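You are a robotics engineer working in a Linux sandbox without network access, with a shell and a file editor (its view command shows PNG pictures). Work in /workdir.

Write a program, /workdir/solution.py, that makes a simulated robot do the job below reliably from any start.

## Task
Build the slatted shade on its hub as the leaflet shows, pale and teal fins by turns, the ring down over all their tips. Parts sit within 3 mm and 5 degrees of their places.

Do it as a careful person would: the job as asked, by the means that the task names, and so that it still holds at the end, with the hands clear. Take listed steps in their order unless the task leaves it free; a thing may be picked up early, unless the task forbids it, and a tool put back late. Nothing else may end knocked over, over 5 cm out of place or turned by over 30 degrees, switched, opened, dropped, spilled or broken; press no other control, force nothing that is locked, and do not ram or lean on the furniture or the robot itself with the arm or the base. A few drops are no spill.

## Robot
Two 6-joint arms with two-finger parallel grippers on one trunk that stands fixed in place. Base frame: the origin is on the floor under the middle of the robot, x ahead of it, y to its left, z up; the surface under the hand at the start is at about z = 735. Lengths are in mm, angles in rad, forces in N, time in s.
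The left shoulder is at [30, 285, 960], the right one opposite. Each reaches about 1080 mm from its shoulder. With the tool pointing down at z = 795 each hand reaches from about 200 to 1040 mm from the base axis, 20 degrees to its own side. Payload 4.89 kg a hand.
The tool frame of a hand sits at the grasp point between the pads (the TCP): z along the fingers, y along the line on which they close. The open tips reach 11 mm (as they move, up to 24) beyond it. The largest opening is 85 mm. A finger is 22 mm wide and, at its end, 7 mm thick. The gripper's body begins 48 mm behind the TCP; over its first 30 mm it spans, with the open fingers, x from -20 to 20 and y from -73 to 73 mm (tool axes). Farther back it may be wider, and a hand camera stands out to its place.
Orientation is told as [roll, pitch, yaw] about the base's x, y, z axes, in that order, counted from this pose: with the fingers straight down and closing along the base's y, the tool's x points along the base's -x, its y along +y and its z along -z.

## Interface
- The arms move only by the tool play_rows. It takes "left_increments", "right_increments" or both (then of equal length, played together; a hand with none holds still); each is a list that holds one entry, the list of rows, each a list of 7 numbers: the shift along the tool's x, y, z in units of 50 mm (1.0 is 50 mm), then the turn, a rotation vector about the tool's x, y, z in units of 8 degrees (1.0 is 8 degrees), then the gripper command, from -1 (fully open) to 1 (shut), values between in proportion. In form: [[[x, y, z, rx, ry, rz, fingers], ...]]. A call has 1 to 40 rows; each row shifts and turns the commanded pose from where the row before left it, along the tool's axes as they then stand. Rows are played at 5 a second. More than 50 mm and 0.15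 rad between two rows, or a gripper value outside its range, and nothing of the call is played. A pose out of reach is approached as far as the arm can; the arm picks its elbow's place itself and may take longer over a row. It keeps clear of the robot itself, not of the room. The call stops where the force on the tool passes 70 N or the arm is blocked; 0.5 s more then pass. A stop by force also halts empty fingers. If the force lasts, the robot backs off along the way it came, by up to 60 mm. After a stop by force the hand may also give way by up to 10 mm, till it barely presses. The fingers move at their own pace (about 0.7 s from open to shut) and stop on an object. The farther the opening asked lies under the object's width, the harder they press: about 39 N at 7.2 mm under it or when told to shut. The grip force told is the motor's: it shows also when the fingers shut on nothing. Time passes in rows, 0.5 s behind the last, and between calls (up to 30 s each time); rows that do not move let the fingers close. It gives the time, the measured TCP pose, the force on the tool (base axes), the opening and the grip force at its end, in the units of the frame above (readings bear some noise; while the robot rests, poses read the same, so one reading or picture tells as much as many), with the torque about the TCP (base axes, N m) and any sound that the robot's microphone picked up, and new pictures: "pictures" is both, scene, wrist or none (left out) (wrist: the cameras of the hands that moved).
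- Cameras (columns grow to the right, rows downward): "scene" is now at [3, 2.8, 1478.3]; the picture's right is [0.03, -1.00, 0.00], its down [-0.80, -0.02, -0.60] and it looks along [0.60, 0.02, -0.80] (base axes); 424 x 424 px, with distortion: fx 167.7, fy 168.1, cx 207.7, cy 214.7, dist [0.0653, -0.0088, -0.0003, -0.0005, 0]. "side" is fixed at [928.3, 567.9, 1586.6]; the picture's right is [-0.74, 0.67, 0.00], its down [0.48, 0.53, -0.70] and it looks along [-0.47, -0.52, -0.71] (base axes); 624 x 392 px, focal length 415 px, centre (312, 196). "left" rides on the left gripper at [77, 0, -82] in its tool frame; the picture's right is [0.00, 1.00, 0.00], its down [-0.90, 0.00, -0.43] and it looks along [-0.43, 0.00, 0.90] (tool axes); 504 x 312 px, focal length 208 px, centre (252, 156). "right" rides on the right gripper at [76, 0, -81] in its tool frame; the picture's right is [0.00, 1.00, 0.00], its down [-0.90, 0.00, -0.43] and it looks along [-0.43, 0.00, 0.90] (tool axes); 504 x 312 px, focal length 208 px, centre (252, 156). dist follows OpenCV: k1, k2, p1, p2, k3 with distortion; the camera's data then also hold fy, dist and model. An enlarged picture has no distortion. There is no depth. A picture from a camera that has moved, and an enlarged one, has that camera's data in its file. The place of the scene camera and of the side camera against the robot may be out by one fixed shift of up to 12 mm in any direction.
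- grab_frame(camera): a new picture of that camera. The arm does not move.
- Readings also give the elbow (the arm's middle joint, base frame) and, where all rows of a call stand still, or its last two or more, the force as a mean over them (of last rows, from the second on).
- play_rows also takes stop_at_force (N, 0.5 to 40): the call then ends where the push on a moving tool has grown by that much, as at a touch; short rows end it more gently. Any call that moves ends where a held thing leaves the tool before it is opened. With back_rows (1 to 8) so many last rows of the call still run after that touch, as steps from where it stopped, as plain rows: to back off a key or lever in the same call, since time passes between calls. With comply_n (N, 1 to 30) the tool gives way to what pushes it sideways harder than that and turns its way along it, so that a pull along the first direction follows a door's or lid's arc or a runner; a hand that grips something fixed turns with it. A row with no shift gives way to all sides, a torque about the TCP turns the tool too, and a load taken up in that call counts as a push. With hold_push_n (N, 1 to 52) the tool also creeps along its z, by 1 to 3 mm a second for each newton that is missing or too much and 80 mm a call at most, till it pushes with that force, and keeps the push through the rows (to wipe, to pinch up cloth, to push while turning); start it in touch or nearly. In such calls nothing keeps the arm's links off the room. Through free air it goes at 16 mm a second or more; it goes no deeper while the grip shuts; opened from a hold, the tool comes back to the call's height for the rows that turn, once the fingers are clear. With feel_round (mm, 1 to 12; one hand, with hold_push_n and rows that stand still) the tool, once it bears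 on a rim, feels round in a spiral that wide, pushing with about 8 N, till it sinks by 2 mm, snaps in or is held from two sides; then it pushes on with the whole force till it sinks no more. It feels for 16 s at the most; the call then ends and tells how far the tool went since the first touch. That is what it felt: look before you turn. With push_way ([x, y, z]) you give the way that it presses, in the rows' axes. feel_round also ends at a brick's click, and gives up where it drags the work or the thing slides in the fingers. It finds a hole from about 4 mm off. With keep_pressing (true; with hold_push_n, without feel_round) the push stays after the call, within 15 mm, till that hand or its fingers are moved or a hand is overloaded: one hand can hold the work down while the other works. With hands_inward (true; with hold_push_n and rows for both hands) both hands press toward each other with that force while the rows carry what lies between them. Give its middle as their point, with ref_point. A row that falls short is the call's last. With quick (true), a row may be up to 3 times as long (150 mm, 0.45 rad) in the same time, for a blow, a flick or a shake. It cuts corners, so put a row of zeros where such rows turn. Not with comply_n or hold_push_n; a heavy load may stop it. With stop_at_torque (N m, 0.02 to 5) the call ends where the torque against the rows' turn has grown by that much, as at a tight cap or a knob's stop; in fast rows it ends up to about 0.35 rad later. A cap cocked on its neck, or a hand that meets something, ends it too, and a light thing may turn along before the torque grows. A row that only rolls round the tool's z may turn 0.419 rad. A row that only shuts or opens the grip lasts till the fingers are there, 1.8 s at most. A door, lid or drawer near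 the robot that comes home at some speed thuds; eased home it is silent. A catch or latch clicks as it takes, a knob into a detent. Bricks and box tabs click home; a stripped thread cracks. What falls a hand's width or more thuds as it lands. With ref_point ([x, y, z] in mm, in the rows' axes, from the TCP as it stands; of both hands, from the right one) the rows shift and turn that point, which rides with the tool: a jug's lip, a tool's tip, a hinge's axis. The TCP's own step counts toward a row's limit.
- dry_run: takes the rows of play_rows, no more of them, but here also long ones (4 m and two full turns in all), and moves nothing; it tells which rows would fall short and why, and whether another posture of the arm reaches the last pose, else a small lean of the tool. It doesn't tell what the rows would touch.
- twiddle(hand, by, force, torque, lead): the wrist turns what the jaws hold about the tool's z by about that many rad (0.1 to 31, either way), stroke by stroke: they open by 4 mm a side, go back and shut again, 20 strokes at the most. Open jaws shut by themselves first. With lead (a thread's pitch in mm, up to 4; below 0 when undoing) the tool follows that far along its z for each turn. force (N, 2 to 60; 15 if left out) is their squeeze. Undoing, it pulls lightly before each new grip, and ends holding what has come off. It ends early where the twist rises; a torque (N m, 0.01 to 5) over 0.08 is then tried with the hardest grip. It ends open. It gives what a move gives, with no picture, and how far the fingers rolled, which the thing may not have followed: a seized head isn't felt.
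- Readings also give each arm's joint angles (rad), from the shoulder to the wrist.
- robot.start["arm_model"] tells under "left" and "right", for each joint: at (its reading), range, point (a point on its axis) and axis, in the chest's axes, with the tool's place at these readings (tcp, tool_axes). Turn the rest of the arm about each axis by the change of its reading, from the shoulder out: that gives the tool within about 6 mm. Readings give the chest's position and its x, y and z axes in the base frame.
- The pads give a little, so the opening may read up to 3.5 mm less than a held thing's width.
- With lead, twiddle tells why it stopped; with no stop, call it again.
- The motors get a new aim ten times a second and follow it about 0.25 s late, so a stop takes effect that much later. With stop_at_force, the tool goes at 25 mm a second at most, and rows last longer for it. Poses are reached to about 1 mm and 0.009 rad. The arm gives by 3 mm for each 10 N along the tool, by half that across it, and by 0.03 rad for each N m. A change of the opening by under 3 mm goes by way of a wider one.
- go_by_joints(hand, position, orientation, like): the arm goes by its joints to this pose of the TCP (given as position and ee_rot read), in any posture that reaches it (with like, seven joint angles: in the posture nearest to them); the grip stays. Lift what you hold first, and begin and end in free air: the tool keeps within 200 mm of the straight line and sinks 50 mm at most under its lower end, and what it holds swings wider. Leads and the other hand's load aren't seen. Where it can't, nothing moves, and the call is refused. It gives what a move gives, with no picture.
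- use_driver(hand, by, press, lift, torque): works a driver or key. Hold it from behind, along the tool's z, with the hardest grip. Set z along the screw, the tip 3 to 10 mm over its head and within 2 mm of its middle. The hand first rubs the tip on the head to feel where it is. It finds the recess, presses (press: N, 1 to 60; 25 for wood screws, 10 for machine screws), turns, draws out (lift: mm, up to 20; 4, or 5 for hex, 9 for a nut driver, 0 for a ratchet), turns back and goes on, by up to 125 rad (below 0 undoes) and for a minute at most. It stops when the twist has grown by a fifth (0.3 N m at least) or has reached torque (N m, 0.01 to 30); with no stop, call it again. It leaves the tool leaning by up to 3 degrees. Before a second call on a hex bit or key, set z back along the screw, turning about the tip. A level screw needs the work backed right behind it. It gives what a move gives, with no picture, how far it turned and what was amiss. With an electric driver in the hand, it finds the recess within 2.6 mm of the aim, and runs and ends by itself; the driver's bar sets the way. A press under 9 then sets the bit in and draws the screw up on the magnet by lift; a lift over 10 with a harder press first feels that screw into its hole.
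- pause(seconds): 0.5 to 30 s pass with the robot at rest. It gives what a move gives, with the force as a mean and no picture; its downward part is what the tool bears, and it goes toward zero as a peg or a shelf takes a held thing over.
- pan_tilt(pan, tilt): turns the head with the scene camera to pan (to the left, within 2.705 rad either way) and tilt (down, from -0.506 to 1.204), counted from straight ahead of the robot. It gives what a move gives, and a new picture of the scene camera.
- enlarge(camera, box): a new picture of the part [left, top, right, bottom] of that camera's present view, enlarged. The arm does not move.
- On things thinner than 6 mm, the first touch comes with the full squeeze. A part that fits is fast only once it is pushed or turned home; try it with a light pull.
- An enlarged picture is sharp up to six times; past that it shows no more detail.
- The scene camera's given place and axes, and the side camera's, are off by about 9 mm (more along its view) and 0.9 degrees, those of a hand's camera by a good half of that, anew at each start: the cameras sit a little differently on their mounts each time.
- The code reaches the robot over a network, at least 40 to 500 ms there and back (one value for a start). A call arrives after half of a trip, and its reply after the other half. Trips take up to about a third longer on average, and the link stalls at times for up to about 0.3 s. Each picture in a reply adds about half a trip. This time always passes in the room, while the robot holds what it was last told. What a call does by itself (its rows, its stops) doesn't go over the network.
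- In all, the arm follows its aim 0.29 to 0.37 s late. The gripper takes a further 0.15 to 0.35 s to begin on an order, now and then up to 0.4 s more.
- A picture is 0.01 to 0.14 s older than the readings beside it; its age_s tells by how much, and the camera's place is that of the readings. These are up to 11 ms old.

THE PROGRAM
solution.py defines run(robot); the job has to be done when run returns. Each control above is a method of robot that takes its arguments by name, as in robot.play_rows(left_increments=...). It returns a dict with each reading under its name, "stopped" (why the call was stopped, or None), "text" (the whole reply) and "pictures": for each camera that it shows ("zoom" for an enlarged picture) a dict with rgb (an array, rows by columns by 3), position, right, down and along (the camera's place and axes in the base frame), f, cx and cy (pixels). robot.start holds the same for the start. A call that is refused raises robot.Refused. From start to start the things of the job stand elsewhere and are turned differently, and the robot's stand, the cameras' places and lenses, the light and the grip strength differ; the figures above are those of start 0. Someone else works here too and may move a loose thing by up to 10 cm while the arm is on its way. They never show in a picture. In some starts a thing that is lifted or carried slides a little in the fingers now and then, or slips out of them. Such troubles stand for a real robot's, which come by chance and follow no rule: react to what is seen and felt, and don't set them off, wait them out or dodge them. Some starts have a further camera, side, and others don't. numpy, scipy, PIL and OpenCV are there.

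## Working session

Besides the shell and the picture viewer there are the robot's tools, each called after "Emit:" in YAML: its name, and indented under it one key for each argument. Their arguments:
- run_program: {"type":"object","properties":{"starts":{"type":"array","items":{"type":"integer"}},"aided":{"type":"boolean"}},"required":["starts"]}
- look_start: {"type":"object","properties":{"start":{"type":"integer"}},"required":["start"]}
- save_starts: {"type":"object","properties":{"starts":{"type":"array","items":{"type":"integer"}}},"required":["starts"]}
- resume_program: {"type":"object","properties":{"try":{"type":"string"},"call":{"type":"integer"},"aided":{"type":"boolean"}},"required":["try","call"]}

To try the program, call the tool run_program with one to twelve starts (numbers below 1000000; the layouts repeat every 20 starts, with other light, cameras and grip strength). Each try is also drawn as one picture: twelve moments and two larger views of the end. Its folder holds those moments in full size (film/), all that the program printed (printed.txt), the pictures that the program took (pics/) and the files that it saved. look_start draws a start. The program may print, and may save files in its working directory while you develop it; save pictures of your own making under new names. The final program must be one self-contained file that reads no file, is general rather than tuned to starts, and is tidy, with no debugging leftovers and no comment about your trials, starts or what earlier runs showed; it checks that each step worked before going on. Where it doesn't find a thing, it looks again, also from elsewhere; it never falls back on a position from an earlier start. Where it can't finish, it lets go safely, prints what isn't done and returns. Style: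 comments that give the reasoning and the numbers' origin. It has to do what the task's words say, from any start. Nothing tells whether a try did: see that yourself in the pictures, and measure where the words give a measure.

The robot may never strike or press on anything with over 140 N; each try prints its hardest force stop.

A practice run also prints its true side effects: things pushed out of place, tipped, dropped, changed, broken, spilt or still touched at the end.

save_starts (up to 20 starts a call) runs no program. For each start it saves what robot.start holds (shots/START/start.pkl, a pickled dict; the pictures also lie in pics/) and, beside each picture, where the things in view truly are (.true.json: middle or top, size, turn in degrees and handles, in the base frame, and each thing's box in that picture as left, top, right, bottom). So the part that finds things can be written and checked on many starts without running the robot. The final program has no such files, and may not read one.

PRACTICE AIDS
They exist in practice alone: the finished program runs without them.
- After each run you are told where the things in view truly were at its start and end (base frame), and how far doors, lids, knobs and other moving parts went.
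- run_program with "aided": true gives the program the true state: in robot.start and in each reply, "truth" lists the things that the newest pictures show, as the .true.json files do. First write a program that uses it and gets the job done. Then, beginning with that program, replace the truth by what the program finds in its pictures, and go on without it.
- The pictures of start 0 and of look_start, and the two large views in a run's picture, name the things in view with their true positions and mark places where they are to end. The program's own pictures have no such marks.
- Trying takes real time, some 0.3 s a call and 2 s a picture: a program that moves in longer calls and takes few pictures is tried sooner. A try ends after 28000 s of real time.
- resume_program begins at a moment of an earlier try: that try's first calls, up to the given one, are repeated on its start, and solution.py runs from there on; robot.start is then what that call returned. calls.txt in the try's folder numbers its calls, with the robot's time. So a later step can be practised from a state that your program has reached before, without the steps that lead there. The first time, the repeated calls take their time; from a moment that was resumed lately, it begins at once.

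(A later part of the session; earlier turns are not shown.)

```bash
cd /workdir; for s in 2 3 4; do echo == $s; tail -32 runs/009_start$s/log.txt | cut -c1-300; done; cat lay.txt
```

```text
== 2
colour right 1 173.59668 70.91846
colour right 2 178.1665 86.63867
colour right 3 76.50488 127.52734
== liner call 46
guesses Liner [(array([691., 260., 717.]), 0, 0.77), (array([ 558., -221.,  735.]), 0, 0.51), (array([862., 293., 737.]), -135, 0.42), (array([898.,  63., 721.]), 135, 0.41)]
liner [692.12 262.91 796.63] 0.0916318358281609 0.7422680412371134
liner grip [-0.08  0.05 -0.  ] 25
liner last look (np.float64(0.5986534888504862), np.float64(0.3137147127658017)) 0.723404255319149
gripped 57.9 20.8 [0.4 0.  1.1]
inspect left [-0.09 -0.02 -7.59] [ 0.   -0.14  0.  ] 0.76 w 57.9
   both [-0.22 -0.45 -7.56] [-0.19 -0.09  0.77] 0.74
   [64] stopped: stopped in row 9 (right hand): the arm was blocked (forearm on something outside); the commanded pose is now the measured one
Traceback (most recent call last):
  File "solution.py", line 1085, in run
    try: _run(REC)
         ~~~~^^^^^
  File "solution.py", line 1062, in run
    Job(robot).build()
    ~~~~~~~~~~~~~~~~^^
  File "solution.py", line 1055, in build
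    self.put_liner()
    ~~~~~~~~~~~~~~^^
  File "solution.py", line 928, in put_liner
    held = self.inspect(hand, LINER, held)
  File "solution.py", line 834, in inspect
    body.move(watcher, shift(0, -260 * SIDE[hand], 40) @ body.aim[watcher])
    ~~~~~~~~~^^^^^^^^^^^^^^^^^^^^^^^^^^^^^^^^^^^^^^^^^^^^^^^^^^^^^^^^^^^^^^
  File "solution.py", line 519, in move
    raise Trouble(f"the {hand} hand was stopped: {stopped}")
<run_path>.Trouble: the right hand was stopped: stopped in row 9 (right hand): the arm was blocked (forearm on something outside); the commanded pose is now the measured one

real time 183.72848081588745 cpu 11.5895846
== 3
colour right 1 147.29736 58.04834
colour right 2 155.3789 73.29004
colour right 3 60.773438 119.9668
== liner call 46
guesses Liner [(array([715., 238., 728.]), 0, 0.79), (array([ 591., -231.,  720.]), 0, 0.63), (array([ 911., -215.,  726.]), 0, 0.46), (array([443., -85., 740.]), 45, 0.45)]
liner [699.95 236.76 796.09] 0.17986680779008138 0.7474226804123711
liner grip [-0.02  0.18 -0.  ] 25
liner last look (np.float64(0.2767556145371956), np.float64(0.271718722206953)) 0.8191489361702128
gripped 58.8 33.3 [-0.3 -0.7 -0.5]
inspect left [ 0.06  0.01 -1.64] [-0.   -0.02 -0.  ] 0.71 w 58.8
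   both [ 0.02 -0.51 -1.78] [-0.33  0.19  1.42] 0.71
   [70] stopped: stopped in row 9 (right hand): the arm was blocked (forearm on something outside); the commanded pose is now the measured one
Traceback (most recent call last):
  File "solution.py", line 1085, in run
    try: _run(REC)
         ~~~~^^^^^
  File "solution.py", line 1062, in run
    Job(robot).build()
    ~~~~~~~~~~~~~~~~^^
  File "solution.py", line 1055, in build
    self.put_liner()
    ~~~~~~~~~~~~~~^^
  File "solution.py", line 928, in put_liner
    held = self.inspect(hand, LINER, held)
  File "solution.py", line 834, in inspect
    body.move(watcher, shift(0, -260 * SIDE[hand], 40) @ body.aim[watcher])
    ~~~~~~~~~^^^^^^^^^^^^^^^^^^^^^^^^^^^^^^^^^^^^^^^^^^^^^^^^^^^^^^^^^^^^^^
  File "solution.py", line 519, in move
    raise Trouble(f"the {hand} hand was stopped: {stopped}")
<run_path>.Trouble: the right hand was stopped: stopped in row 9 (right hand): the arm was blocked (forearm on something outside); the commanded pose is now the measured one

real time 209.08778715133667 cpu 11.426512693
== 4
colour right 1 166.0459 64.319824
colour right 2 181.4375 85.43945
colour right 3 70.30469 128.99756
== liner call 46
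guesses Liner [(array([670., 388., 731.]), 0, 0.77), (array([368., 384., 720.]), 45, 0.54), (array([375., 391., 731.]), -135, 0.54), (array([ 347., -326.,  723.]), 135, 0.53)]
liner [651.83 378.   796.95] 0.07053138788912154 0.7357512953367875
liner grip [0.04 0.06 0.  ] 6.371611145020324
liner last look (np.float64(0.37078510150528443), np.float64(0.5497507570608483)) 0.8421052631578947
gripped 58.6 43.3 [-0.4 -0.1 -0.3]
inspect left [ 0.38  0.   -0.87] [0.  0.1 0. ] 0.73 w 58.6
   both [ 0.16 -0.15 -0.9 ] [ 0.12  0.31 -1.04] 0.78
   [65] stopped: stopped in row 9 (right hand): the arm was blocked (forearm on something outside); the commanded pose is now the measured one
Traceback (most recent call last):
  File "solution.py", line 1085, in run
    try: _run(REC)
         ~~~~^^^^^
  File "solution.py", line 1062, in run
    Job(robot).build()
    ~~~~~~~~~~~~~~~~^^
  File "solution.py", line 1055, in build
    self.put_liner()
    ~~~~~~~~~~~~~~^^
  File "solution.py", line 928, in put_liner
    held = self.inspect(hand, LINER, held)
  File "solution.py", line 834, in inspect
    body.move(watcher, shift(0, -260 * SIDE[hand], 40) @ body.aim[watcher])
    ~~~~~~~~~^^^^^^^^^^^^^^^^^^^^^^^^^^^^^^^^^^^^^^^^^^^^^^^^^^^^^^^^^^^^^^
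  File "solution.py", line 519, in move
    raise Trouble(f"the {hand} hand was stopped: {stopped}")
<run_path>.Trouble: the right hand was stopped: stopped in row 9 (right hand): the arm was blocked (forearm on something outside); the commanded pose is now the measured one

real time 181.89760279655457 cpu 11.537265509
0 ['scene', 'right', 'left', 'side'] [531.4, 179.1, 1002.0] [685.4, -253.6, 1011.1] [0.031, 0.925] [-0.0, -0.1, 960.0] {'scene': ((424, 424, 3), 167.7), 'right': ((312, 504, 3), 207.9), 'left': ((312, 504, 3), 207.9), 'side': ((392, 624, 3), 414.8)}
     slotted oak hub [493.0, 23.0, 750.0] [164.0, 164.0, 31.0] -10.0 [735.0, 766.0]
     pale fin [463.0, 401.0, 821.0] [60.0, 6.0, 150.0] 0.0 [746.0, 896.0]
     teal fin [463.0, 337.0, 821.0] [60.0, 6.0, 150.0] 0.0 [746.0, 896.0]
     pale fin [463.0, 209.0, 821.0] [60.0, 6.0, 150.0] 0.0 [746.0, 896.0]
     teal fin [463.0, 273.0, 821.0] [60.0, 6.0, 150.0] 0.0 [746.0, 896.0]
     pale fin [457.0, -289.0, 821.0] [60.0, 6.0, 150.0] -3.0 [746.0, 896.0]
     teal fin [463.0, -161.0, 821.0] [60.0, 6.0, 150.0] -3.0 [746.0, 896.0]
     pale fin [460.0, -225.0, 821.0] [60.0, 6.0, 150.0] -3.0 [746.0, 896.0]
     teal fin [454.0, -353.0, 821.0] [60.0, 6.0, 150.0] -3.0 [746.0, 896.0]
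     linen liner [620.0, 417.0, 796.0] [59.0, 59.0, 105.0] 163.0 [744.0, 849.0]
     slotted oak ring [591.0, -263.0, 760.0] [132.0, 132.0, 8.0] -93.0 [756.0, 764.0]
     liner board [536.0, 305.0, 747.0] [270.0, 290.0, 24.0] -90.0 [735.0, 759.0]
     ring board [531.0, -261.0, 747.0] [270.0, 290.0, 24.0] -93.0 [735.0, 759.0]
     slatted shade leaflet [884.0, 11.0, 868.0] [420.0, 193.0, 265.0] -85.0 [735.0, 1000.0]
1 ['scene', 'right', 'left', 'side'] [499.8, 253.5, 1041.0] [536.9, -271.8, 1006.0] [0.073, 0.73] [-0.2, -0.0, 960.1] {'scene': ((424, 424, 3), 175.4), 'right': ((312, 504, 3), 207.9), 'left': ((312, 504, 3), 207.9), 'side': ((392, 624, 3), 448.3)}
     slotted oak hub [580.0, 30.0, 750.0] [164.0, 164.0, 31.0] -121.0 [735.0, 766.0]
     pale fin [563.0, 401.0, 821.0] [60.0, 6.0, 150.0] 0.0 [746.0, 896.0]
     teal fin [563.0, 337.0, 821.0] [60.0, 6.0, 150.0] 0.0 [746.0, 896.0]
     pale fin [563.0, 209.0, 821.0] [60.0, 6.0, 150.0] 0.0 [746.0, 896.0]
     teal fin [563.0, 273.0, 821.0] [60.0, 6.0, 150.0] 0.0 [746.0, 896.0]
     pale fin [563.0, -287.0, 821.0] [60.0, 6.0, 150.0] 0.0 [746.0, 896.0]
     teal fin [563.0, -159.0, 821.0] [60.0, 6.0, 150.0] 0.0 [746.0, 896.0]
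     pale fin [563.0, -223.0, 821.0] [60.0, 6.0, 150.0] 0.0 [746.0, 896.0]
     teal fin [563.0, -351.0, 821.0] [60.0, 6.0, 150.0] 0.0 [746.0, 896.0]
     linen liner [806.0, 256.0, 792.0] [59.0, 59.0, 105.0] 104.0 [734.0, 851.0]
     slotted oak ring [696.0, -255.0, 760.0] [132.0, 132.0, 8.0] -90.0 [756.0, 764.0]
     ring board [636.0, -255.0, 747.0] [270.0, 290.0, 24.0] -90.0 [735.0, 759.0]
     liner board [636.0, 305.0, 747.0] [270.0, 290.0, 24.0] -90.0 [735.0, 759.0]
2 ['scene', 'right', 'left', 'side'] [674.5, 291.2, 1016.7] [630.4, -254.6, 1085.2] [0.089, 0.771] [0.1, -0.0, 960.1] {'scene': ((424, 424, 3), 183.1), 'right': ((312, 504, 3), 207.9), 'left': ((312, 504, 3), 207.9), 'side': ((392, 624, 3), 401.8)}
     slotted oak hub [577.0, 2.0, 750.0] [164.0, 164.0, 31.0] -88.0 [735.0, 766.0]
     pale fin [513.0, 401.0, 821.0] [60.0, 6.0, 150.0] 0.0 [746.0, 896.0]
     teal fin [513.0, 337.0, 821.0] [60.0, 6.0, 150.0] 0.0 [746.0, 896.0]
     pale fin [513.0, 209.0, 821.0] [60.0, 6.0, 150.0] 0.0 [746.0, 896.0]
     teal fin [513.0, 273.0, 821.0] [60.0, 6.0, 150.0] 0.0 [746.0, 896.0]
     pale fin [513.0, -287.0, 821.0] [60.0, 6.0, 150.0] 0.0 [746.0, 896.0]
     teal fin [513.0, -159.0, 821.0] [60.0, 6.0, 150.0] 0.0 [746.0, 896.0]
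     pale fin [513.0, -223.0, 821.0] [60.0, 6.0, 150.0] 0.0 [746.0, 896.0]
     teal fin [513.0, -351.0, 821.0] [60.0, 6.0, 150.0] 0.0 [746.0, 896.0]
     linen liner [692.0, 263.0, 796.0] [59.0, 59.0, 105.0] -56.0 [744.0, 849.0]
     slotted oak ring [646.0, -255.0, 760.0] [132.0, 132.0, 8.0] -90.0 [756.0, 764.0]
     liner board [586.0, 305.0, 747.0] [270.0, 290.0, 24.0] -90.0 [735.0, 759.0]
     ring board [586.0, -255.0, 747.0] [270.0, 290.0, 24.0] -90.0 [735.0, 759.0]
     slatted shade leaflet [948.0, 56.0, 868.0] [420.0, 193.0, 265.0] -92.0 [735.0, 1000.0]
3 ['scene', 'right', 'left', 'side'] [532.8, 174.9, 1061.5] [560.7, -302.0, 1051.4] [0.007, 0.827] [0.1, -0.1, 960.0] {'scene': ((424, 424, 3), 194.2), 'right': ((312, 504, 3), 207.9), 'left': ((312, 504, 3), 207.9), 'side': ((392, 624, 3), 481.7)}
     slotted oak hub [587.0, 7.0, 750.0] [164.0, 164.0, 31.0] -89.0 [735.0, 766.0]
     pale fin [513.0, 401.0, 821.0] [60.0, 6.0, 150.0] 0.0 [746.0, 896.0]
     teal fin [513.0, 337.0, 821.0] [60.0, 6.0, 150.0] 0.0 [746.0, 896.0]
     pale fin [513.0, 209.0, 821.0] [60.0, 6.0, 150.0] 0.0 [746.0, 896.0]
     teal fin [513.0, 273.0, 821.0] [60.0, 6.0, 150.0] 0.0 [746.0, 896.0]
     pale fin [511.0, -286.0, 821.0] [60.0, 6.0, 150.0] 0.0 [746.0, 896.0]
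     teal fin [512.0, -158.0, 821.0] [60.0, 6.0, 150.0] 0.0 [746.0, 896.0]
     pale fin [511.0, -222.0, 821.0] [60.0, 6.0, 150.0] 0.0 [746.0, 896.0]
     teal fin [511.0, -350.0, 821.0] [60.0, 6.0, 150.0] 0.0 [746.0, 896.0]
     linen liner [700.0, 237.0, 796.0] [59.0, 59.0, 105.0] -44.0 [744.0, 849.0]
     slotted oak ring [644.0, -254.0, 760.0] [132.0, 132.0, 8.0] -90.0 [756.0, 764.0]
     ring board [584.0, -254.0, 747.0] [270.0, 290.0, 24.0] -90.0 [735.0, 759.0]
     liner board [586.0, 305.0, 747.0] [270.0, 290.0, 24.0] -90.0 [735.0, 759.0]
4 ['scene', 'right', 'left', 'side'] [596.2, 280.6, 1006.1] [545.5, -256.0, 1050.0] [0.044, 0.967] [-0.0, -0.0, 960.0] {'scene': ((424, 424, 3), 158.9), 'right': ((312, 504, 3), 207.9), 'left': ((312, 504, 3), 207.9), 'side': ((392, 624, 3), 386.8)}
     slotted oak hub [591.0, 22.0, 750.0] [164.0, 164.0, 31.0] 129.0 [735.0, 766.0]
     pale fin [563.0, 401.0, 821.0] [60.0, 6.0, 150.0] 0.0 [746.0, 896.0]
     teal fin [563.0, 337.0, 821.0] [60.0, 6.0, 150.0] 0.0 [746.0, 896.0]
     pale fin [563.0, 209.0, 821.0] [60.0, 6.0, 150.0] 0.0 [746.0, 896.0]
     teal fin [563.0, 273.0, 821.0] [60.0, 6.0, 150.0] 0.0 [746.0, 896.0]
     pale fin [563.0, -287.0, 821.0] [60.0, 6.0, 150.0] 0.0 [746.0, 896.0]
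     teal fin [563.0, -159.0, 821.0] [60.0, 6.0, 150.0] 0.0 [746.0, 896.0]
     pale fin [563.0, -223.0, 821.0] [60.0, 6.0, 150.0] 0.0 [746.0, 896.0]
     teal fin [563.0, -351.0, 821.0] [60.0, 6.0, 150.0] 0.0 [746.0, 896.0]
     linen liner [652.0, 378.0, 796.0] [59.0, 59.0, 105.0] 180.0 [744.0, 849.0]
     slotted oak ring [696.0, -255.0, 760.0] [132.0, 132.0, 8.0] -90.0 [756.0, 764.0]
     liner board [636.0, 305.0, 747.0] [270.0, 290.0, 24.0] -90.0 [735.0, 759.0]
     ring board [636.0, -255.0, 747.0] [270.0, 290.0, 24.0] -90.0 [735.0, 759.0]
5 ['scene', 'right', 'left', 'side'] [551.3, 100.8, 1001.1] [676.9, -331.3, 1039.2] [-0.019, 0.836] [0.1, -0.0, 959.9] {'scene': ((424, 424, 3), 158.4), 'right': ((312, 504, 3), 207.9), 'left': ((312, 504, 3), 207.9), 'side': ((392, 624, 3), 430.9)}
     slotted oak hub [674.0, -66.0, 750.0] [164.0, 164.0, 31.0] -90.0 [735.0, 766.0]
     pale fin [563.0, 351.0, 821.0] [60.0, 6.0, 150.0] 0.0 [746.0, 896.0]
     teal fin [563.0, 287.0, 821.0] [60.0, 6.0, 150.0] 0.0 [746.0, 896.0]
     pale fin [563.0, 159.0, 821.0] [60.0, 6.0, 150.0] 0.0 [746.0, 896.0]
     teal fin [563.0, 223.0, 821.0] [60.0, 6.0, 150.0] 0.0 [746.0, 896.0]
     pale fin [563.0, -337.0, 821.0] [60.0, 6.0, 150.0] 0.0 [746.0, 896.0]
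     teal fin [563.0, -209.0, 821.0] [60.0, 6.0, 150.0] 0.0 [746.0, 896.0]
     pale fin [563.0, -273.0, 821.0] [60.0, 6.0, 150.0] 0.0 [746.0, 896.0]
     teal fin [563.0, -401.0, 821.0] [60.0, 6.0, 150.0] 0.0 [746.0, 896.0]
     linen liner [750.0, 234.0, 796.0] [59.0, 59.0, 105.0] 168.0 [744.0, 849.0]
     slotted oak ring [696.0, -305.0, 760.0] [132.0, 132.0, 8.0] -90.0 [756.0, 764.0]
     ring board [636.0, -305.0, 747.0] [270.0, 290.0, 24.0] -90.0 [735.0, 759.0]
     liner board [636.0, 255.0, 747.0] [270.0, 290.0, 24.0] -90.0 [735.0, 759.0]
     slatted shade leaflet [962.0, 49.0, 868.0] [420.0, 193.0, 265.0] -86.0 [735.0, 1000.0]
6 ['scene', 'right', 'left', 'side'] [656.5, 319.2, 1034.0] [652.6, -296.4, 1076.7] [0.019, 0.841] [0.1, 0.1, 959.9] {'scene': ((424, 424, 3), 177.8), 'right': ((312, 504, 3), 207.9), 'left': ((312, 504, 3), 207.9), 'side': ((392, 624, 3), 449.2)}
     slotted oak hub [579.0, 34.0, 750.0] [164.0, 164.0, 31.0] -82.0 [735.0, 766.0]
     pale fin [563.0, 401.0, 821.0] [60.0, 6.0, 150.0] 0.0 [746.0, 896.0]
     teal fin [563.0, 337.0, 821.0] [60.0, 6.0, 150.0] 0.0 [746.0, 896.0]
     pale fin [563.0, 209.0, 821.0] [60.0, 6.0, 150.0] 0.0 [746.0, 896.0]
     teal fin [563.0, 273.0, 821.0] [60.0, 6.0, 150.0] 0.0 [746.0, 896.0]
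     pale fin [565.0, -292.0, 821.0] [60.0, 6.0, 150.0] 0.0 [746.0, 896.0]
     teal fin [566.0, -164.0, 821.0] [60.0, 6.0, 150.0] 0.0 [746.0, 896.0]
     pale fin [566.0, -228.0, 821.0] [60.0, 6.0, 150.0] 0.0 [746.0, 896.0]
     teal fin [565.0, -356.0, 821.0] [60.0, 6.0, 150.0] 0.0 [746.0, 896.0]
     linen liner [771.0, 294.0, 796.0] [59.0, 59.0, 105.0] -102.0 [744.0, 849.0]
     slotted oak ring [698.0, -260.0, 760.0] [132.0, 132.0, 8.0] -90.0 [756.0, 764.0]
     liner board [636.0, 305.0, 747.0] [270.0, 290.0, 24.0] -90.0 [735.0, 759.0]
     ring board [638.0, -260.0, 747.0] [270.0, 290.0, 24.0] -90.0 [735.0, 759.0]
7 ['scene', 'right', 'left', 'side'] [596.3, 255.2, 983.5] [617.8, -355.6, 1010.1] [0.019, 1.035] [0.1, 0.0, 960.1] {'scene': ((424, 424, 3), 169.3), 'right': ((312, 504, 3), 207.9), 'left': ((312, 504, 3), 207.9), 'side': ((392, 624, 3), 438.6)}
     slotted oak hub [540.0, 18.0, 750.0] [164.0, 164.0, 31.0] 156.0 [735.0, 766.0]
     pale fin [513.0, 401.0, 821.0] [60.0, 6.0, 150.0] 0.0 [746.0, 896.0]
     teal fin [513.0, 337.0, 821.0] [60.0, 6.0, 150.0] 0.0 [746.0, 896.0]
     pale fin [513.0, 209.0, 821.0] [60.0, 6.0, 150.0] 0.0 [746.0, 896.0]
     teal fin [513.0, 273.0, 821.0] [60.0, 6.0, 150.0] 0.0 [746.0, 896.0]
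     pale fin [513.0, -287.0, 821.0] [60.0, 6.0, 150.0] 0.0 [746.0, 896.0]
     teal fin [513.0, -159.0, 821.0] [60.0, 6.0, 150.0] 0.0 [746.0, 896.0]
     pale fin [513.0, -223.0, 821.0] [60.0, 6.0, 150.0] 0.0 [746.0, 896.0]
     teal fin [513.0, -351.0, 821.0] [60.0, 6.0, 150.0] 0.0 [746.0, 896.0]
< truncated lines 211-218 >
...le fin [613.0, 351.0, 821.0] [60.0, 6.0, 150.0] 0.0 [746.0, 896.0]
     teal fin [613.0, 287.0, 821.0] [60.0, 6.0, 150.0] 0.0 [746.0, 896.0]
     pale fin [613.0, 159.0, 821.0] [60.0, 6.0, 150.0] 0.0 [746.0, 896.0]
     teal fin [613.0, 223.0, 821.0] [60.0, 6.0, 150.0] 0.0 [746.0, 896.0]
     pale fin [613.0, -337.0, 821.0] [60.0, 6.0, 150.0] 0.0 [746.0, 896.0]
     teal fin [613.0, -209.0, 821.0] [60.0, 6.0, 150.0] 0.0 [746.0, 896.0]
     pale fin [613.0, -273.0, 821.0] [60.0, 6.0, 150.0] 0.0 [746.0, 896.0]
     teal fin [613.0, -401.0, 821.0] [60.0, 6.0, 150.0] 0.0 [746.0, 896.0]
     linen liner [553.0, 72.0, 787.0] [59.0, 59.0, 105.0] -108.0 [735.0, 840.0]
     slotted oak ring [746.0, -305.0, 760.0] [132.0, 132.0, 8.0] -90.0 [756.0, 764.0]
     ring board [686.0, -305.0, 747.0] [270.0, 290.0, 24.0] -90.0 [735.0, 759.0]
     liner board [686.0, 255.0, 747.0] [270.0, 290.0, 24.0] -90.0 [735.0, 759.0]
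9 ['scene', 'right', 'left', 'side'] [628.4, 303.1, 988.2] [675.9, -282.0, 1011.7] [0.028, 0.939] [-0.2, 0.0, 960.0] {'scene': ((424, 424, 3), 200.1), 'right': ((312, 504, 3), 207.9), 'left': ((312, 504, 3), 207.9), 'side': ((392, 624, 3), 409.4)}
     slotted oak hub [726.0, 23.0, 750.0] [164.0, 164.0, 31.0] -96.0 [735.0, 766.0]
     pale fin [663.0, 401.0, 821.0] [60.0, 6.0, 150.0] 0.0 [746.0, 896.0]
     teal fin [663.0, 337.0, 821.0] [60.0, 6.0, 150.0] 0.0 [746.0, 896.0]
     pale fin [663.0, 209.0, 821.0] [60.0, 6.0, 150.0] 0.0 [746.0, 896.0]
     teal fin [663.0, 273.0, 821.0] [60.0, 6.0, 150.0] 0.0 [746.0, 896.0]
     pale fin [642.0, -288.0, 821.0] [60.0, 6.0, 150.0] -2.0 [746.0, 896.0]
     teal fin [646.0, -160.0, 821.0] [60.0, 6.0, 150.0] -2.0 [746.0, 896.0]
     pale fin [644.0, -224.0, 821.0] [60.0, 6.0, 150.0] -2.0 [746.0, 896.0]
     teal fin [640.0, -352.0, 821.0] [60.0, 6.0, 150.0] -2.0 [746.0, 896.0]
     linen liner [861.0, 341.0, 796.0] [59.0, 59.0, 105.0] 96.0 [744.0, 849.0]
     slotted oak ring [776.0, -260.0, 760.0] [132.0, 132.0, 8.0] -92.0 [756.0, 764.0]
     liner board [736.0, 305.0, 747.0] [270.0, 290.0, 24.0] -90.0 [735.0, 759.0]
     ring board [716.0, -258.0, 747.0] [270.0, 290.0, 24.0] -92.0 [735.0, 759.0]
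10 ['scene', 'right', 'left', 'side'] [537.1, 160.1, 1077.4] [650.0, -348.5, 987.7] [0.028, 0.89] [0.0, -0.1, 960.0] {'scene': ((424, 424, 3), 175.2), 'right': ((312, 504, 3), 207.9), 'left': ((312, 504, 3), 207.9), 'side': ((392, 624, 3), 526.5)}
     slotted oak hub [605.0, 8.0, 750.0] [164.0, 164.0, 31.0] -8.0 [735.0, 766.0]
     pale fin [563.0, 401.0, 821.0] [60.0, 6.0, 150.0] 0.0 [746.0, 896.0]
     teal fin [563.0, 337.0, 821.0] [60.0, 6.0, 150.0] 0.0 [746.0, 896.0]
     pale fin [563.0, 209.0, 821.0] [60.0, 6.0, 150.0] 0.0 [746.0, 896.0]
     teal fin [563.0, 273.0, 821.0] [60.0, 6.0, 150.0] 0.0 [746.0, 896.0]
     pale fin [563.0, -290.0, 821.0] [60.0, 6.0, 150.0] 1.0 [746.0, 896.0]
     teal fin [561.0, -162.0, 821.0] [60.0, 6.0, 150.0] 1.0 [746.0, 896.0]
     pale fin [562.0, -226.0, 821.0] [60.0, 6.0, 150.0] 1.0 [746.0, 896.0]
     teal fin [564.0, -354.0, 821.0] [60.0, 6.0, 150.0] 1.0 [746.0, 896.0]
     linen liner [686.0, 263.0, 796.0] [59.0, 59.0, 105.0] -61.0 [744.0, 849.0]
     slotted oak ring [695.0, -256.0, 760.0] [132.0, 132.0, 8.0] -89.0 [756.0, 764.0]
     ring board [635.0, -257.0, 747.0] [270.0, 290.0, 24.0] -89.0 [735.0, 759.0]
     liner board [636.0, 305.0, 747.0] [270.0, 290.0, 24.0] -90.0 [735.0, 759.0]
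11 ['scene', 'right', 'left', 'side'] [534.0, 170.9, 1065.9] [644.4, -306.9, 1048.1] [0.019, 0.689] [-0.1, 0.1, 959.9] {'scene': ((424, 424, 3), 177.0), 'right': ((312, 504, 3), 207.9), 'left': ((312, 504, 3), 207.9), 'side': ((392, 624, 3), 426.3)}
     slotted oak hub [620.0, 28.0, 750.0] [164.0, 164.0, 31.0] -84.0 [735.0, 766.0]
     pale fin [563.0, 401.0, 821.0] [60.0, 6.0, 150.0] 0.0 [746.0, 896.0]
     teal fin [563.0, 337.0, 821.0] [60.0, 6.0, 150.0] 0.0 [746.0, 896.0]
     pale fin [563.0, 209.0, 821.0] [60.0, 6.0, 150.0] 0.0 [746.0, 896.0]
     teal fin [563.0, 273.0, 821.0] [60.0, 6.0, 150.0] 0.0 [746.0, 896.0]
     pale fin [563.0, -287.0, 821.0] [60.0, 6.0, 150.0] 0.0 [746.0, 896.0]
     teal fin [563.0, -159.0, 821.0] [60.0, 6.0, 150.0] 0.0 [746.0, 896.0]
     pale fin [563.0, -223.0, 821.0] [60.0, 6.0, 150.0] 0.0 [746.0, 896.0]
     teal fin [563.0, -351.0, 821.0] [60.0, 6.0, 150.0] 0.0 [746.0, 896.0]
     linen liner [693.0, 393.0, 796.0] [59.0, 59.0, 105.0] 68.0 [744.0, 849.0]
     slotted oak ring [696.0, -255.0, 760.0] [132.0, 132.0, 8.0] -90.0 [756.0, 764.0]
     ring board [636.0, -255.0, 747.0] [270.0, 290.0, 24.0] -90.0 [735.0, 759.0]
     liner board [636.0, 305.0, 747.0] [270.0, 290.0, 24.0] -90.0 [735.0, 759.0]
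12 ['scene', 'right', 'left', 'side'] [526.9, 191.5, 1042.3] [635.9, -352.1, 1023.1] [0.01, 0.873] [-0.1, 0.1, 960.0] {'scene': ((424, 424, 3), 173.4), 'right': ((312, 504, 3), 207.9), 'left': ((312, 504, 3), 207.9), 'side': ((392, 624, 3), 400.8)}
     slotted oak hub [598.0, 50.0, 750.0] [164.0, 164.0, 31.0] -96.0 [735.0, 766.0]
     pale fin [563.0, 401.0, 821.0] [60.0, 6.0, 150.0] 0.0 [746.0, 896.0]
     teal fin [563.0, 337.0, 821.0] [60.0, 6.0, 150.0] 0.0 [746.0, 896.0]
     pale fin [563.0, 209.0, 821.0] [60.0, 6.0, 150.0] 0.0 [746.0, 896.0]
     teal fin [563.0, 273.0, 821.0] [60.0, 6.0, 150.0] 0.0 [746.0, 896.0]
     pale fin [563.0, -287.0, 821.0] [60.0, 6.0, 150.0] 0.0 [746.0, 896.0]
     teal fin [563.0, -159.0, 821.0] [60.0, 6.0, 150.0] 0.0 [746.0, 896.0]
     pale fin [563.0, -223.0, 821.0] [60.0, 6.0, 150.0] 0.0 [746.0, 896.0]
     teal fin [563.0, -351.0, 821.0] [60.0, 6.0, 150.0] 0.0 [746.0, 896.0]
     linen liner [680.0, 242.0, 796.0] [59.0, 59.0, 105.0] -135.0 [744.0, 849.0]
     slotted oak ring [696.0, -255.0, 760.0] [132.0, 132.0, 8.0] -90.0 [756.0, 764.0]
     ring board [636.0, -255.0, 747.0] [270.0, 290.0, 24.0] -90.0 [735.0, 759.0]
     liner board [636.0, 305.0, 747.0] [270.0, 290.0, 24.0] -90.0 [735.0, 759.0]
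13 ['scene', 'right', 'left', 'side'] [598.7, 230.0, 1053.8] [489.7, -272.7, 1070.6] [0.012, 1.056] [-0.1, 0.1, 959.9] {'scene': ((424, 424, 3), 177.0), 'right': ((312, 504, 3), 207.9), 'left': ((312, 504, 3), 207.9), 'side': ((392, 624, 3), 408.4)}
     slotted oak hub [589.0, 47.0, 750.0] [164.0, 164.0, 31.0] -87.0 [735.0, 766.0]
     pale fin [563.0, 401.0, 821.0] [60.0, 6.0, 150.0] 0.0 [746.0, 896.0]
     teal fin [563.0, 337.0, 821.0] [60.0, 6.0, 150.0] 0.0 [746.0, 896.0]
     pale fin [563.0, 209.0, 821.0] [60.0, 6.0, 150.0] 0.0 [746.0, 896.0]
     teal fin [563.0, 273.0, 821.0] [60.0, 6.0, 150.0] 0.0 [746.0, 896.0]
     pale fin [545.0, -292.0, 821.0] [60.0, 6.0, 150.0] -5.0 [746.0, 896.0]
     teal fin [556.0, -164.0, 821.0] [60.0, 6.0, 150.0] -5.0 [746.0, 896.0]
     pale fin [550.0, -228.0, 821.0] [60.0, 6.0, 150.0] -5.0 [746.0, 896.0]
     teal fin [540.0, -356.0, 821.0] [60.0, 6.0, 150.0] -5.0 [746.0, 896.0]
     linen liner [657.0, 184.0, 796.0] [59.0, 59.0, 105.0] -172.0 [744.0, 849.0]
     slotted oak ring [680.0, -271.0, 760.0] [132.0, 132.0, 8.0] -95.0 [756.0, 764.0]
     liner board [636.0, 305.0, 747.0] [270.0, 290.0, 24.0] -90.0 [735.0, 759.0]
     ring board [620.0, -266.0, 747.0] [270.0, 290.0, 24.0] -95.0 [735.0, 759.0]
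14 ['scene', 'right', 'left', 'side'] [535.0, 167.4, 1086.1] [661.2, -260.1, 1075.8] [0.051, 0.925] [0.1, -0.0, 959.9] {'scene': ((424, 424, 3), 195.3), 'right': ((312, 504, 3), 207.9), 'left': ((312, 504, 3), 207.9), 'side': ((392, 624, 3), 434.6)}
     slotted oak hub [580.0, 28.0, 750.0] [164.0, 164.0, 31.0] 12.0 [735.0, 766.0]
     pale fin [563.0, 401.0, 821.0] [60.0, 6.0, 150.0] 0.0 [746.0, 896.0]
     teal fin [563.0, 337.0, 821.0] [60.0, 6.0, 150.0] 0.0 [746.0, 896.0]
     pale fin [563.0, 209.0, 821.0] [60.0, 6.0, 150.0] 0.0 [746.0, 896.0]
     teal fin [563.0, 273.0, 821.0] [60.0, 6.0, 150.0] 0.0 [746.0, 896.0]
     pale fin [563.0, -287.0, 821.0] [60.0, 6.0, 150.0] 0.0 [746.0, 896.0]
     teal fin [563.0, -159.0, 821.0] [60.0, 6.0, 150.0] 0.0 [746.0, 896.0]
     pale fin [563.0, -223.0, 821.0] [60.0, 6.0, 150.0] 0.0 [746.0, 896.0]
     teal fin [563.0, -351.0, 821.0] [60.0, 6.0, 150.0] 0.0 [746.0, 896.0]
     linen liner [720.0, 231.0, 796.0] [59.0, 59.0, 105.0] 165.0 [744.0, 849.0]
     slotted oak ring [696.0, -255.0, 760.0] [132.0, 132.0, 8.0] -90.0 [756.0, 764.0]
     ring board [636.0, -255.0, 747.0] [270.0, 290.0, 24.0] -90.0 [735.0, 759.0]
     liner board [636.0, 305.0, 747.0] [270.0, 290.0, 24.0] -90.0 [735.0, 759.0]
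15 ['scene', 'right', 'left', 'side'] [595.7, 215.9, 1055.5] [605.3, -217.2, 1031.3] [0.044, 0.768] [-0.1, 0.1, 960.2] {'scene': ((424, 424, 3), 207.0), 'right': ((312, 504, 3), 207.9), 'left': ((312, 504, 3), 207.9), 'side': ((392, 624, 3), 538.5)}
     slotted oak hub [660.0, -14.0, 750.0] [164.0, 164.0, 31.0] -95.0 [735.0, 766.0]
     pale fin [563.0, 401.0, 821.0] [60.0, 6.0, 150.0] 0.0 [746.0, 896.0]
     teal fin [563.0, 337.0, 821.0] [60.0, 6.0, 150.0] 0.0 [746.0, 896.0]
     pale fin [563.0, 209.0, 821.0] [60.0, 6.0, 150.0] 0.0 [746.0, 896.0]
     teal fin [563.0, 273.0, 821.0] [60.0, 6.0, 150.0] 0.0 [746.0, 896.0]
     pale fin [563.0, -287.0, 821.0] [60.0, 6.0, 150.0] 0.0 [746.0, 896.0]
     teal fin [563.0, -159.0, 821.0] [60.0, 6.0, 150.0] 0.0 [746.0, 896.0]
     pale fin [563.0, -223.0, 821.0] [60.0, 6.0, 150.0] 0.0 [746.0, 896.0]
     teal fin [563.0, -351.0, 821.0] [60.0, 6.0, 150.0] 0.0 [746.0, 896.0]
     linen liner [740.0, 353.0, 796.0] [59.0, 59.0, 105.0] -153.0 [744.0, 849.0]
     slotted oak ring [696.0, -255.0, 760.0] [132.0, 132.0, 8.0] -90.0 [756.0, 764.0]
     ring board [636.0, -255.0, 747.0] [270.0, 290.0, 24.0] -90.0 [735.0, 759.0]
     liner board [636.0, 305.0, 747.0] [270.0, 290.0, 24.0] -90.0 [735.0, 759.0]
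16 ['scene', 'right', 'left', 'side'] [537.6, 158.9, 1018.5] [564.1, -204.0, 1019.1] [0.045, 0.909] [0.1, 0.2, 960.0] {'scene': ((424, 424, 3), 186.3), 'right': ((312, 504, 3), 207.9), 'left': ((312, 504, 3), 207.9), 'side': ((392, 624, 3), 538.5)}
     slotted oak hub [666.0, 25.0, 750.0] [164.0, 164.0, 31.0] -90.0 [735.0, 766.0]
     pale fin [563.0, 401.0, 821.0] [60.0, 6.0, 150.0] 0.0 [746.0, 896.0]
     teal fin [563.0, 337.0, 821.0] [60.0, 6.0, 150.0] 0.0 [746.0, 896.0]
     pale fin [563.0, 209.0, 821.0] [60.0, 6.0, 150.0] 0.0 [746.0, 896.0]
     teal fin [563.0, 273.0, 821.0] [60.0, 6.0, 150.0] 0.0 [746.0, 896.0]
     pale fin [563.0, -287.0, 821.0] [60.0, 6.0, 150.0] 0.0 [746.0, 896.0]
     teal fin [563.0, -159.0, 821.0] [60.0, 6.0, 150.0] 0.0 [746.0, 896.0]
     pale fin [563.0, -223.0, 821.0] [60.0, 6.0, 150.0] 0.0 [746.0, 896.0]
     teal fin [563.0, -351.0, 821.0] [60.0, 6.0, 150.0] 0.0 [746.0, 896.0]
     linen liner [526.0, 88.0, 787.0] [59.0, 59.0, 105.0] -145.0 [735.0, 840.0]
     slotted oak ring [696.0, -255.0, 760.0] [132.0, 132.0, 8.0] -90.0 [756.0, 764.0]
     ring board [636.0, -255.0, 747.0] [270.0, 290.0, 24.0] -90.0 [735.0, 759.0]
     liner board [636.0, 305.0, 747.0] [270.0, 290.0, 24.0] -90.0 [735.0, 759.0]
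17 ['scene', 'right', 'left', 'side'] [571.7, 174.4, 1009.7] [694.9, -404.7, 1022.7] [0.091, 0.97] [-0.2, 0.1, 960.1] {'scene': ((424, 424, 3), 159.6), 'right': ((312, 504, 3), 207.9), 'left': ((312, 504, 3), 207.9), 'side': ((392, 624, 3), 506.3)}
     slotted oak hub [613.0, -7.0, 750.0] [164.0, 164.0, 31.0] -90.0 [735.0, 766.0]
     pale fin [513.0, 401.0, 821.0] [60.0, 6.0, 150.0] 0.0 [746.0, 896.0]
     teal fin [513.0, 337.0, 821.0] [60.0, 6.0, 150.0] 0.0 [746.0, 896.0]
     pale fin [513.0, 209.0, 821.0] [60.0, 6.0, 150.0] 0.0 [746.0, 896.0]
     teal fin [513.0, 273.0, 821.0] [60.0, 6.0, 150.0] 0.0 [746.0, 896.0]
     pale fin [511.0, -288.0, 821.0] [60.0, 6.0, 150.0] 0.0 [746.0, 896.0]
     teal fin [510.0, -160.0, 821.0] [60.0, 6.0, 150.0] 0.0 [746.0, 896.0]
     pale fin [511.0, -224.0, 821.0] [60.0, 6.0, 150.0] 0.0 [746.0, 896.0]
     teal fin [512.0, -352.0, 821.0] [60.0, 6.0, 150.0] 0.0 [746.0, 896.0]
     linen liner [475.0, 110.0, 787.0] [59.0, 59.0, 105.0] -86.0 [735.0, 840.0]
     slotted oak ring [644.0, -255.0, 760.0] [132.0, 132.0, 8.0] -90.0 [756.0, 764.0]
     liner board [586.0, 305.0, 747.0] [270.0, 290.0, 24.0] -90.0 [735.0, 759.0]
     ring board [584.0, -255.0, 747.0] [270.0, 290.0, 24.0] -90.0 [735.0, 759.0]
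     slatted shade leaflet [969.0, 108.0, 868.0] [420.0, 193.0, 265.0] -70.0 [735.0, 1000.0]
18 ['scene', 'right', 'left', 'side'] [590.8, 184.9, 1000.0] [529.1, -184.8, 1021.3] [0.094, 0.937] [-0.1, -0.0, 959.9] {'scene': ((424, 424, 3), 162.8), 'right': ((312, 504, 3), 207.9), 'left': ((312, 504, 3), 207.9), 'side': ((392, 624, 3), 482.4)}
     slotted oak hub [585.0, 27.0, 750.0] [164.0, 164.0, 31.0] -1.0 [735.0, 766.0]
     pale fin [513.0, 401.0, 821.0] [60.0, 6.0, 150.0] 0.0 [746.0, 896.0]
     teal fin [513.0, 337.0, 821.0] [60.0, 6.0, 150.0] 0.0 [746.0, 896.0]
     pale fin [513.0, 209.0, 821.0] [60.0, 6.0, 150.0] 0.0 [746.0, 896.0]
     teal fin [513.0, 273.0, 821.0] [60.0, 6.0, 150.0] 0.0 [746.0, 896.0]
     pale fin [499.0, -284.0, 821.0] [60.0, 6.0, 150.0] 1.0 [746.0, 896.0]
     teal fin [497.0, -156.0, 821.0] [60.0, 6.0, 150.0] 1.0 [746.0, 896.0]
     pale fin [498.0, -220.0, 821.0] [60.0, 6.0, 150.0] 1.0 [746.0, 896.0]
     teal fin [500.0, -348.0, 821.0] [60.0, 6.0, 150.0] 1.0 [746.0, 896.0]
     linen liner [422.0, 436.0, 792.0] [59.0, 59.0, 105.0] -63.0 [733.0, 851.0]
     slotted oak ring [631.0, -250.0, 760.0] [132.0, 132.0, 8.0] -89.0 [756.0, 764.0]
     liner board [586.0, 305.0, 747.0] [270.0, 290.0, 24.0] -90.0 [735.0, 759.0]
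     ring board [571.0, -251.0, 747.0] [270.0, 290.0, 24.0] -89.0 [735.0, 759.0]
     slatted shade leaflet [960.0, 13.0, 868.0] [420.0, 193.0, 265.0] -88.0 [735.0, 1000.0]
19 ['scene', 'right', 'left', 'side'] [566.6, 239.9, 1087.8] [683.7, -387.9, 986.1] [-0.016, 0.838] [0.1, -0.0, 959.9] {'scene': ((424, 424, 3), 204.8), 'right': ((312, 504, 3), 207.9), 'left': ((312, 504, 3), 207.9), 'side': ((392, 624, 3), 413.8)}
     slotted oak hub [687.0, 19.0, 750.0] [164.0, 164.0, 31.0] -93.0 [735.0, 766.0]
     pale fin [663.0, 401.0, 821.0] [60.0, 6.0, 150.0] 0.0 [746.0, 896.0]
     teal fin [663.0, 337.0, 821.0] [60.0, 6.0, 150.0] 0.0 [746.0, 896.0]
     pale fin [663.0, 209.0, 821.0] [60.0, 6.0, 150.0] 0.0 [746.0, 896.0]
     teal fin [663.0, 273.0, 821.0] [60.0, 6.0, 150.0] 0.0 [746.0, 896.0]
     pale fin [664.0, -286.0, 821.0] [60.0, 6.0, 150.0] 0.0 [746.0, 896.0]
     teal fin [664.0, -158.0, 821.0] [60.0, 6.0, 150.0] 0.0 [746.0, 896.0]
     pale fin [664.0, -222.0, 821.0] [60.0, 6.0, 150.0] 0.0 [746.0, 896.0]
     teal fin [663.0, -350.0, 821.0] [60.0, 6.0, 150.0] 0.0 [746.0, 896.0]
     linen liner [878.0, 251.0, 796.0] [59.0, 59.0, 105.0] -88.0 [744.0, 849.0]
     slotted oak ring [797.0, -254.0, 760.0] [132.0, 132.0, 8.0] -90.0 [756.0, 764.0]
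     ring board [737.0, -254.0, 747.0] [270.0, 290.0, 24.0] -90.0 [735.0, 759.0]
     liner board [736.0, 305.0, 747.0] [270.0, 290.0, 24.0] -90.0 [735.0, 759.0]
```

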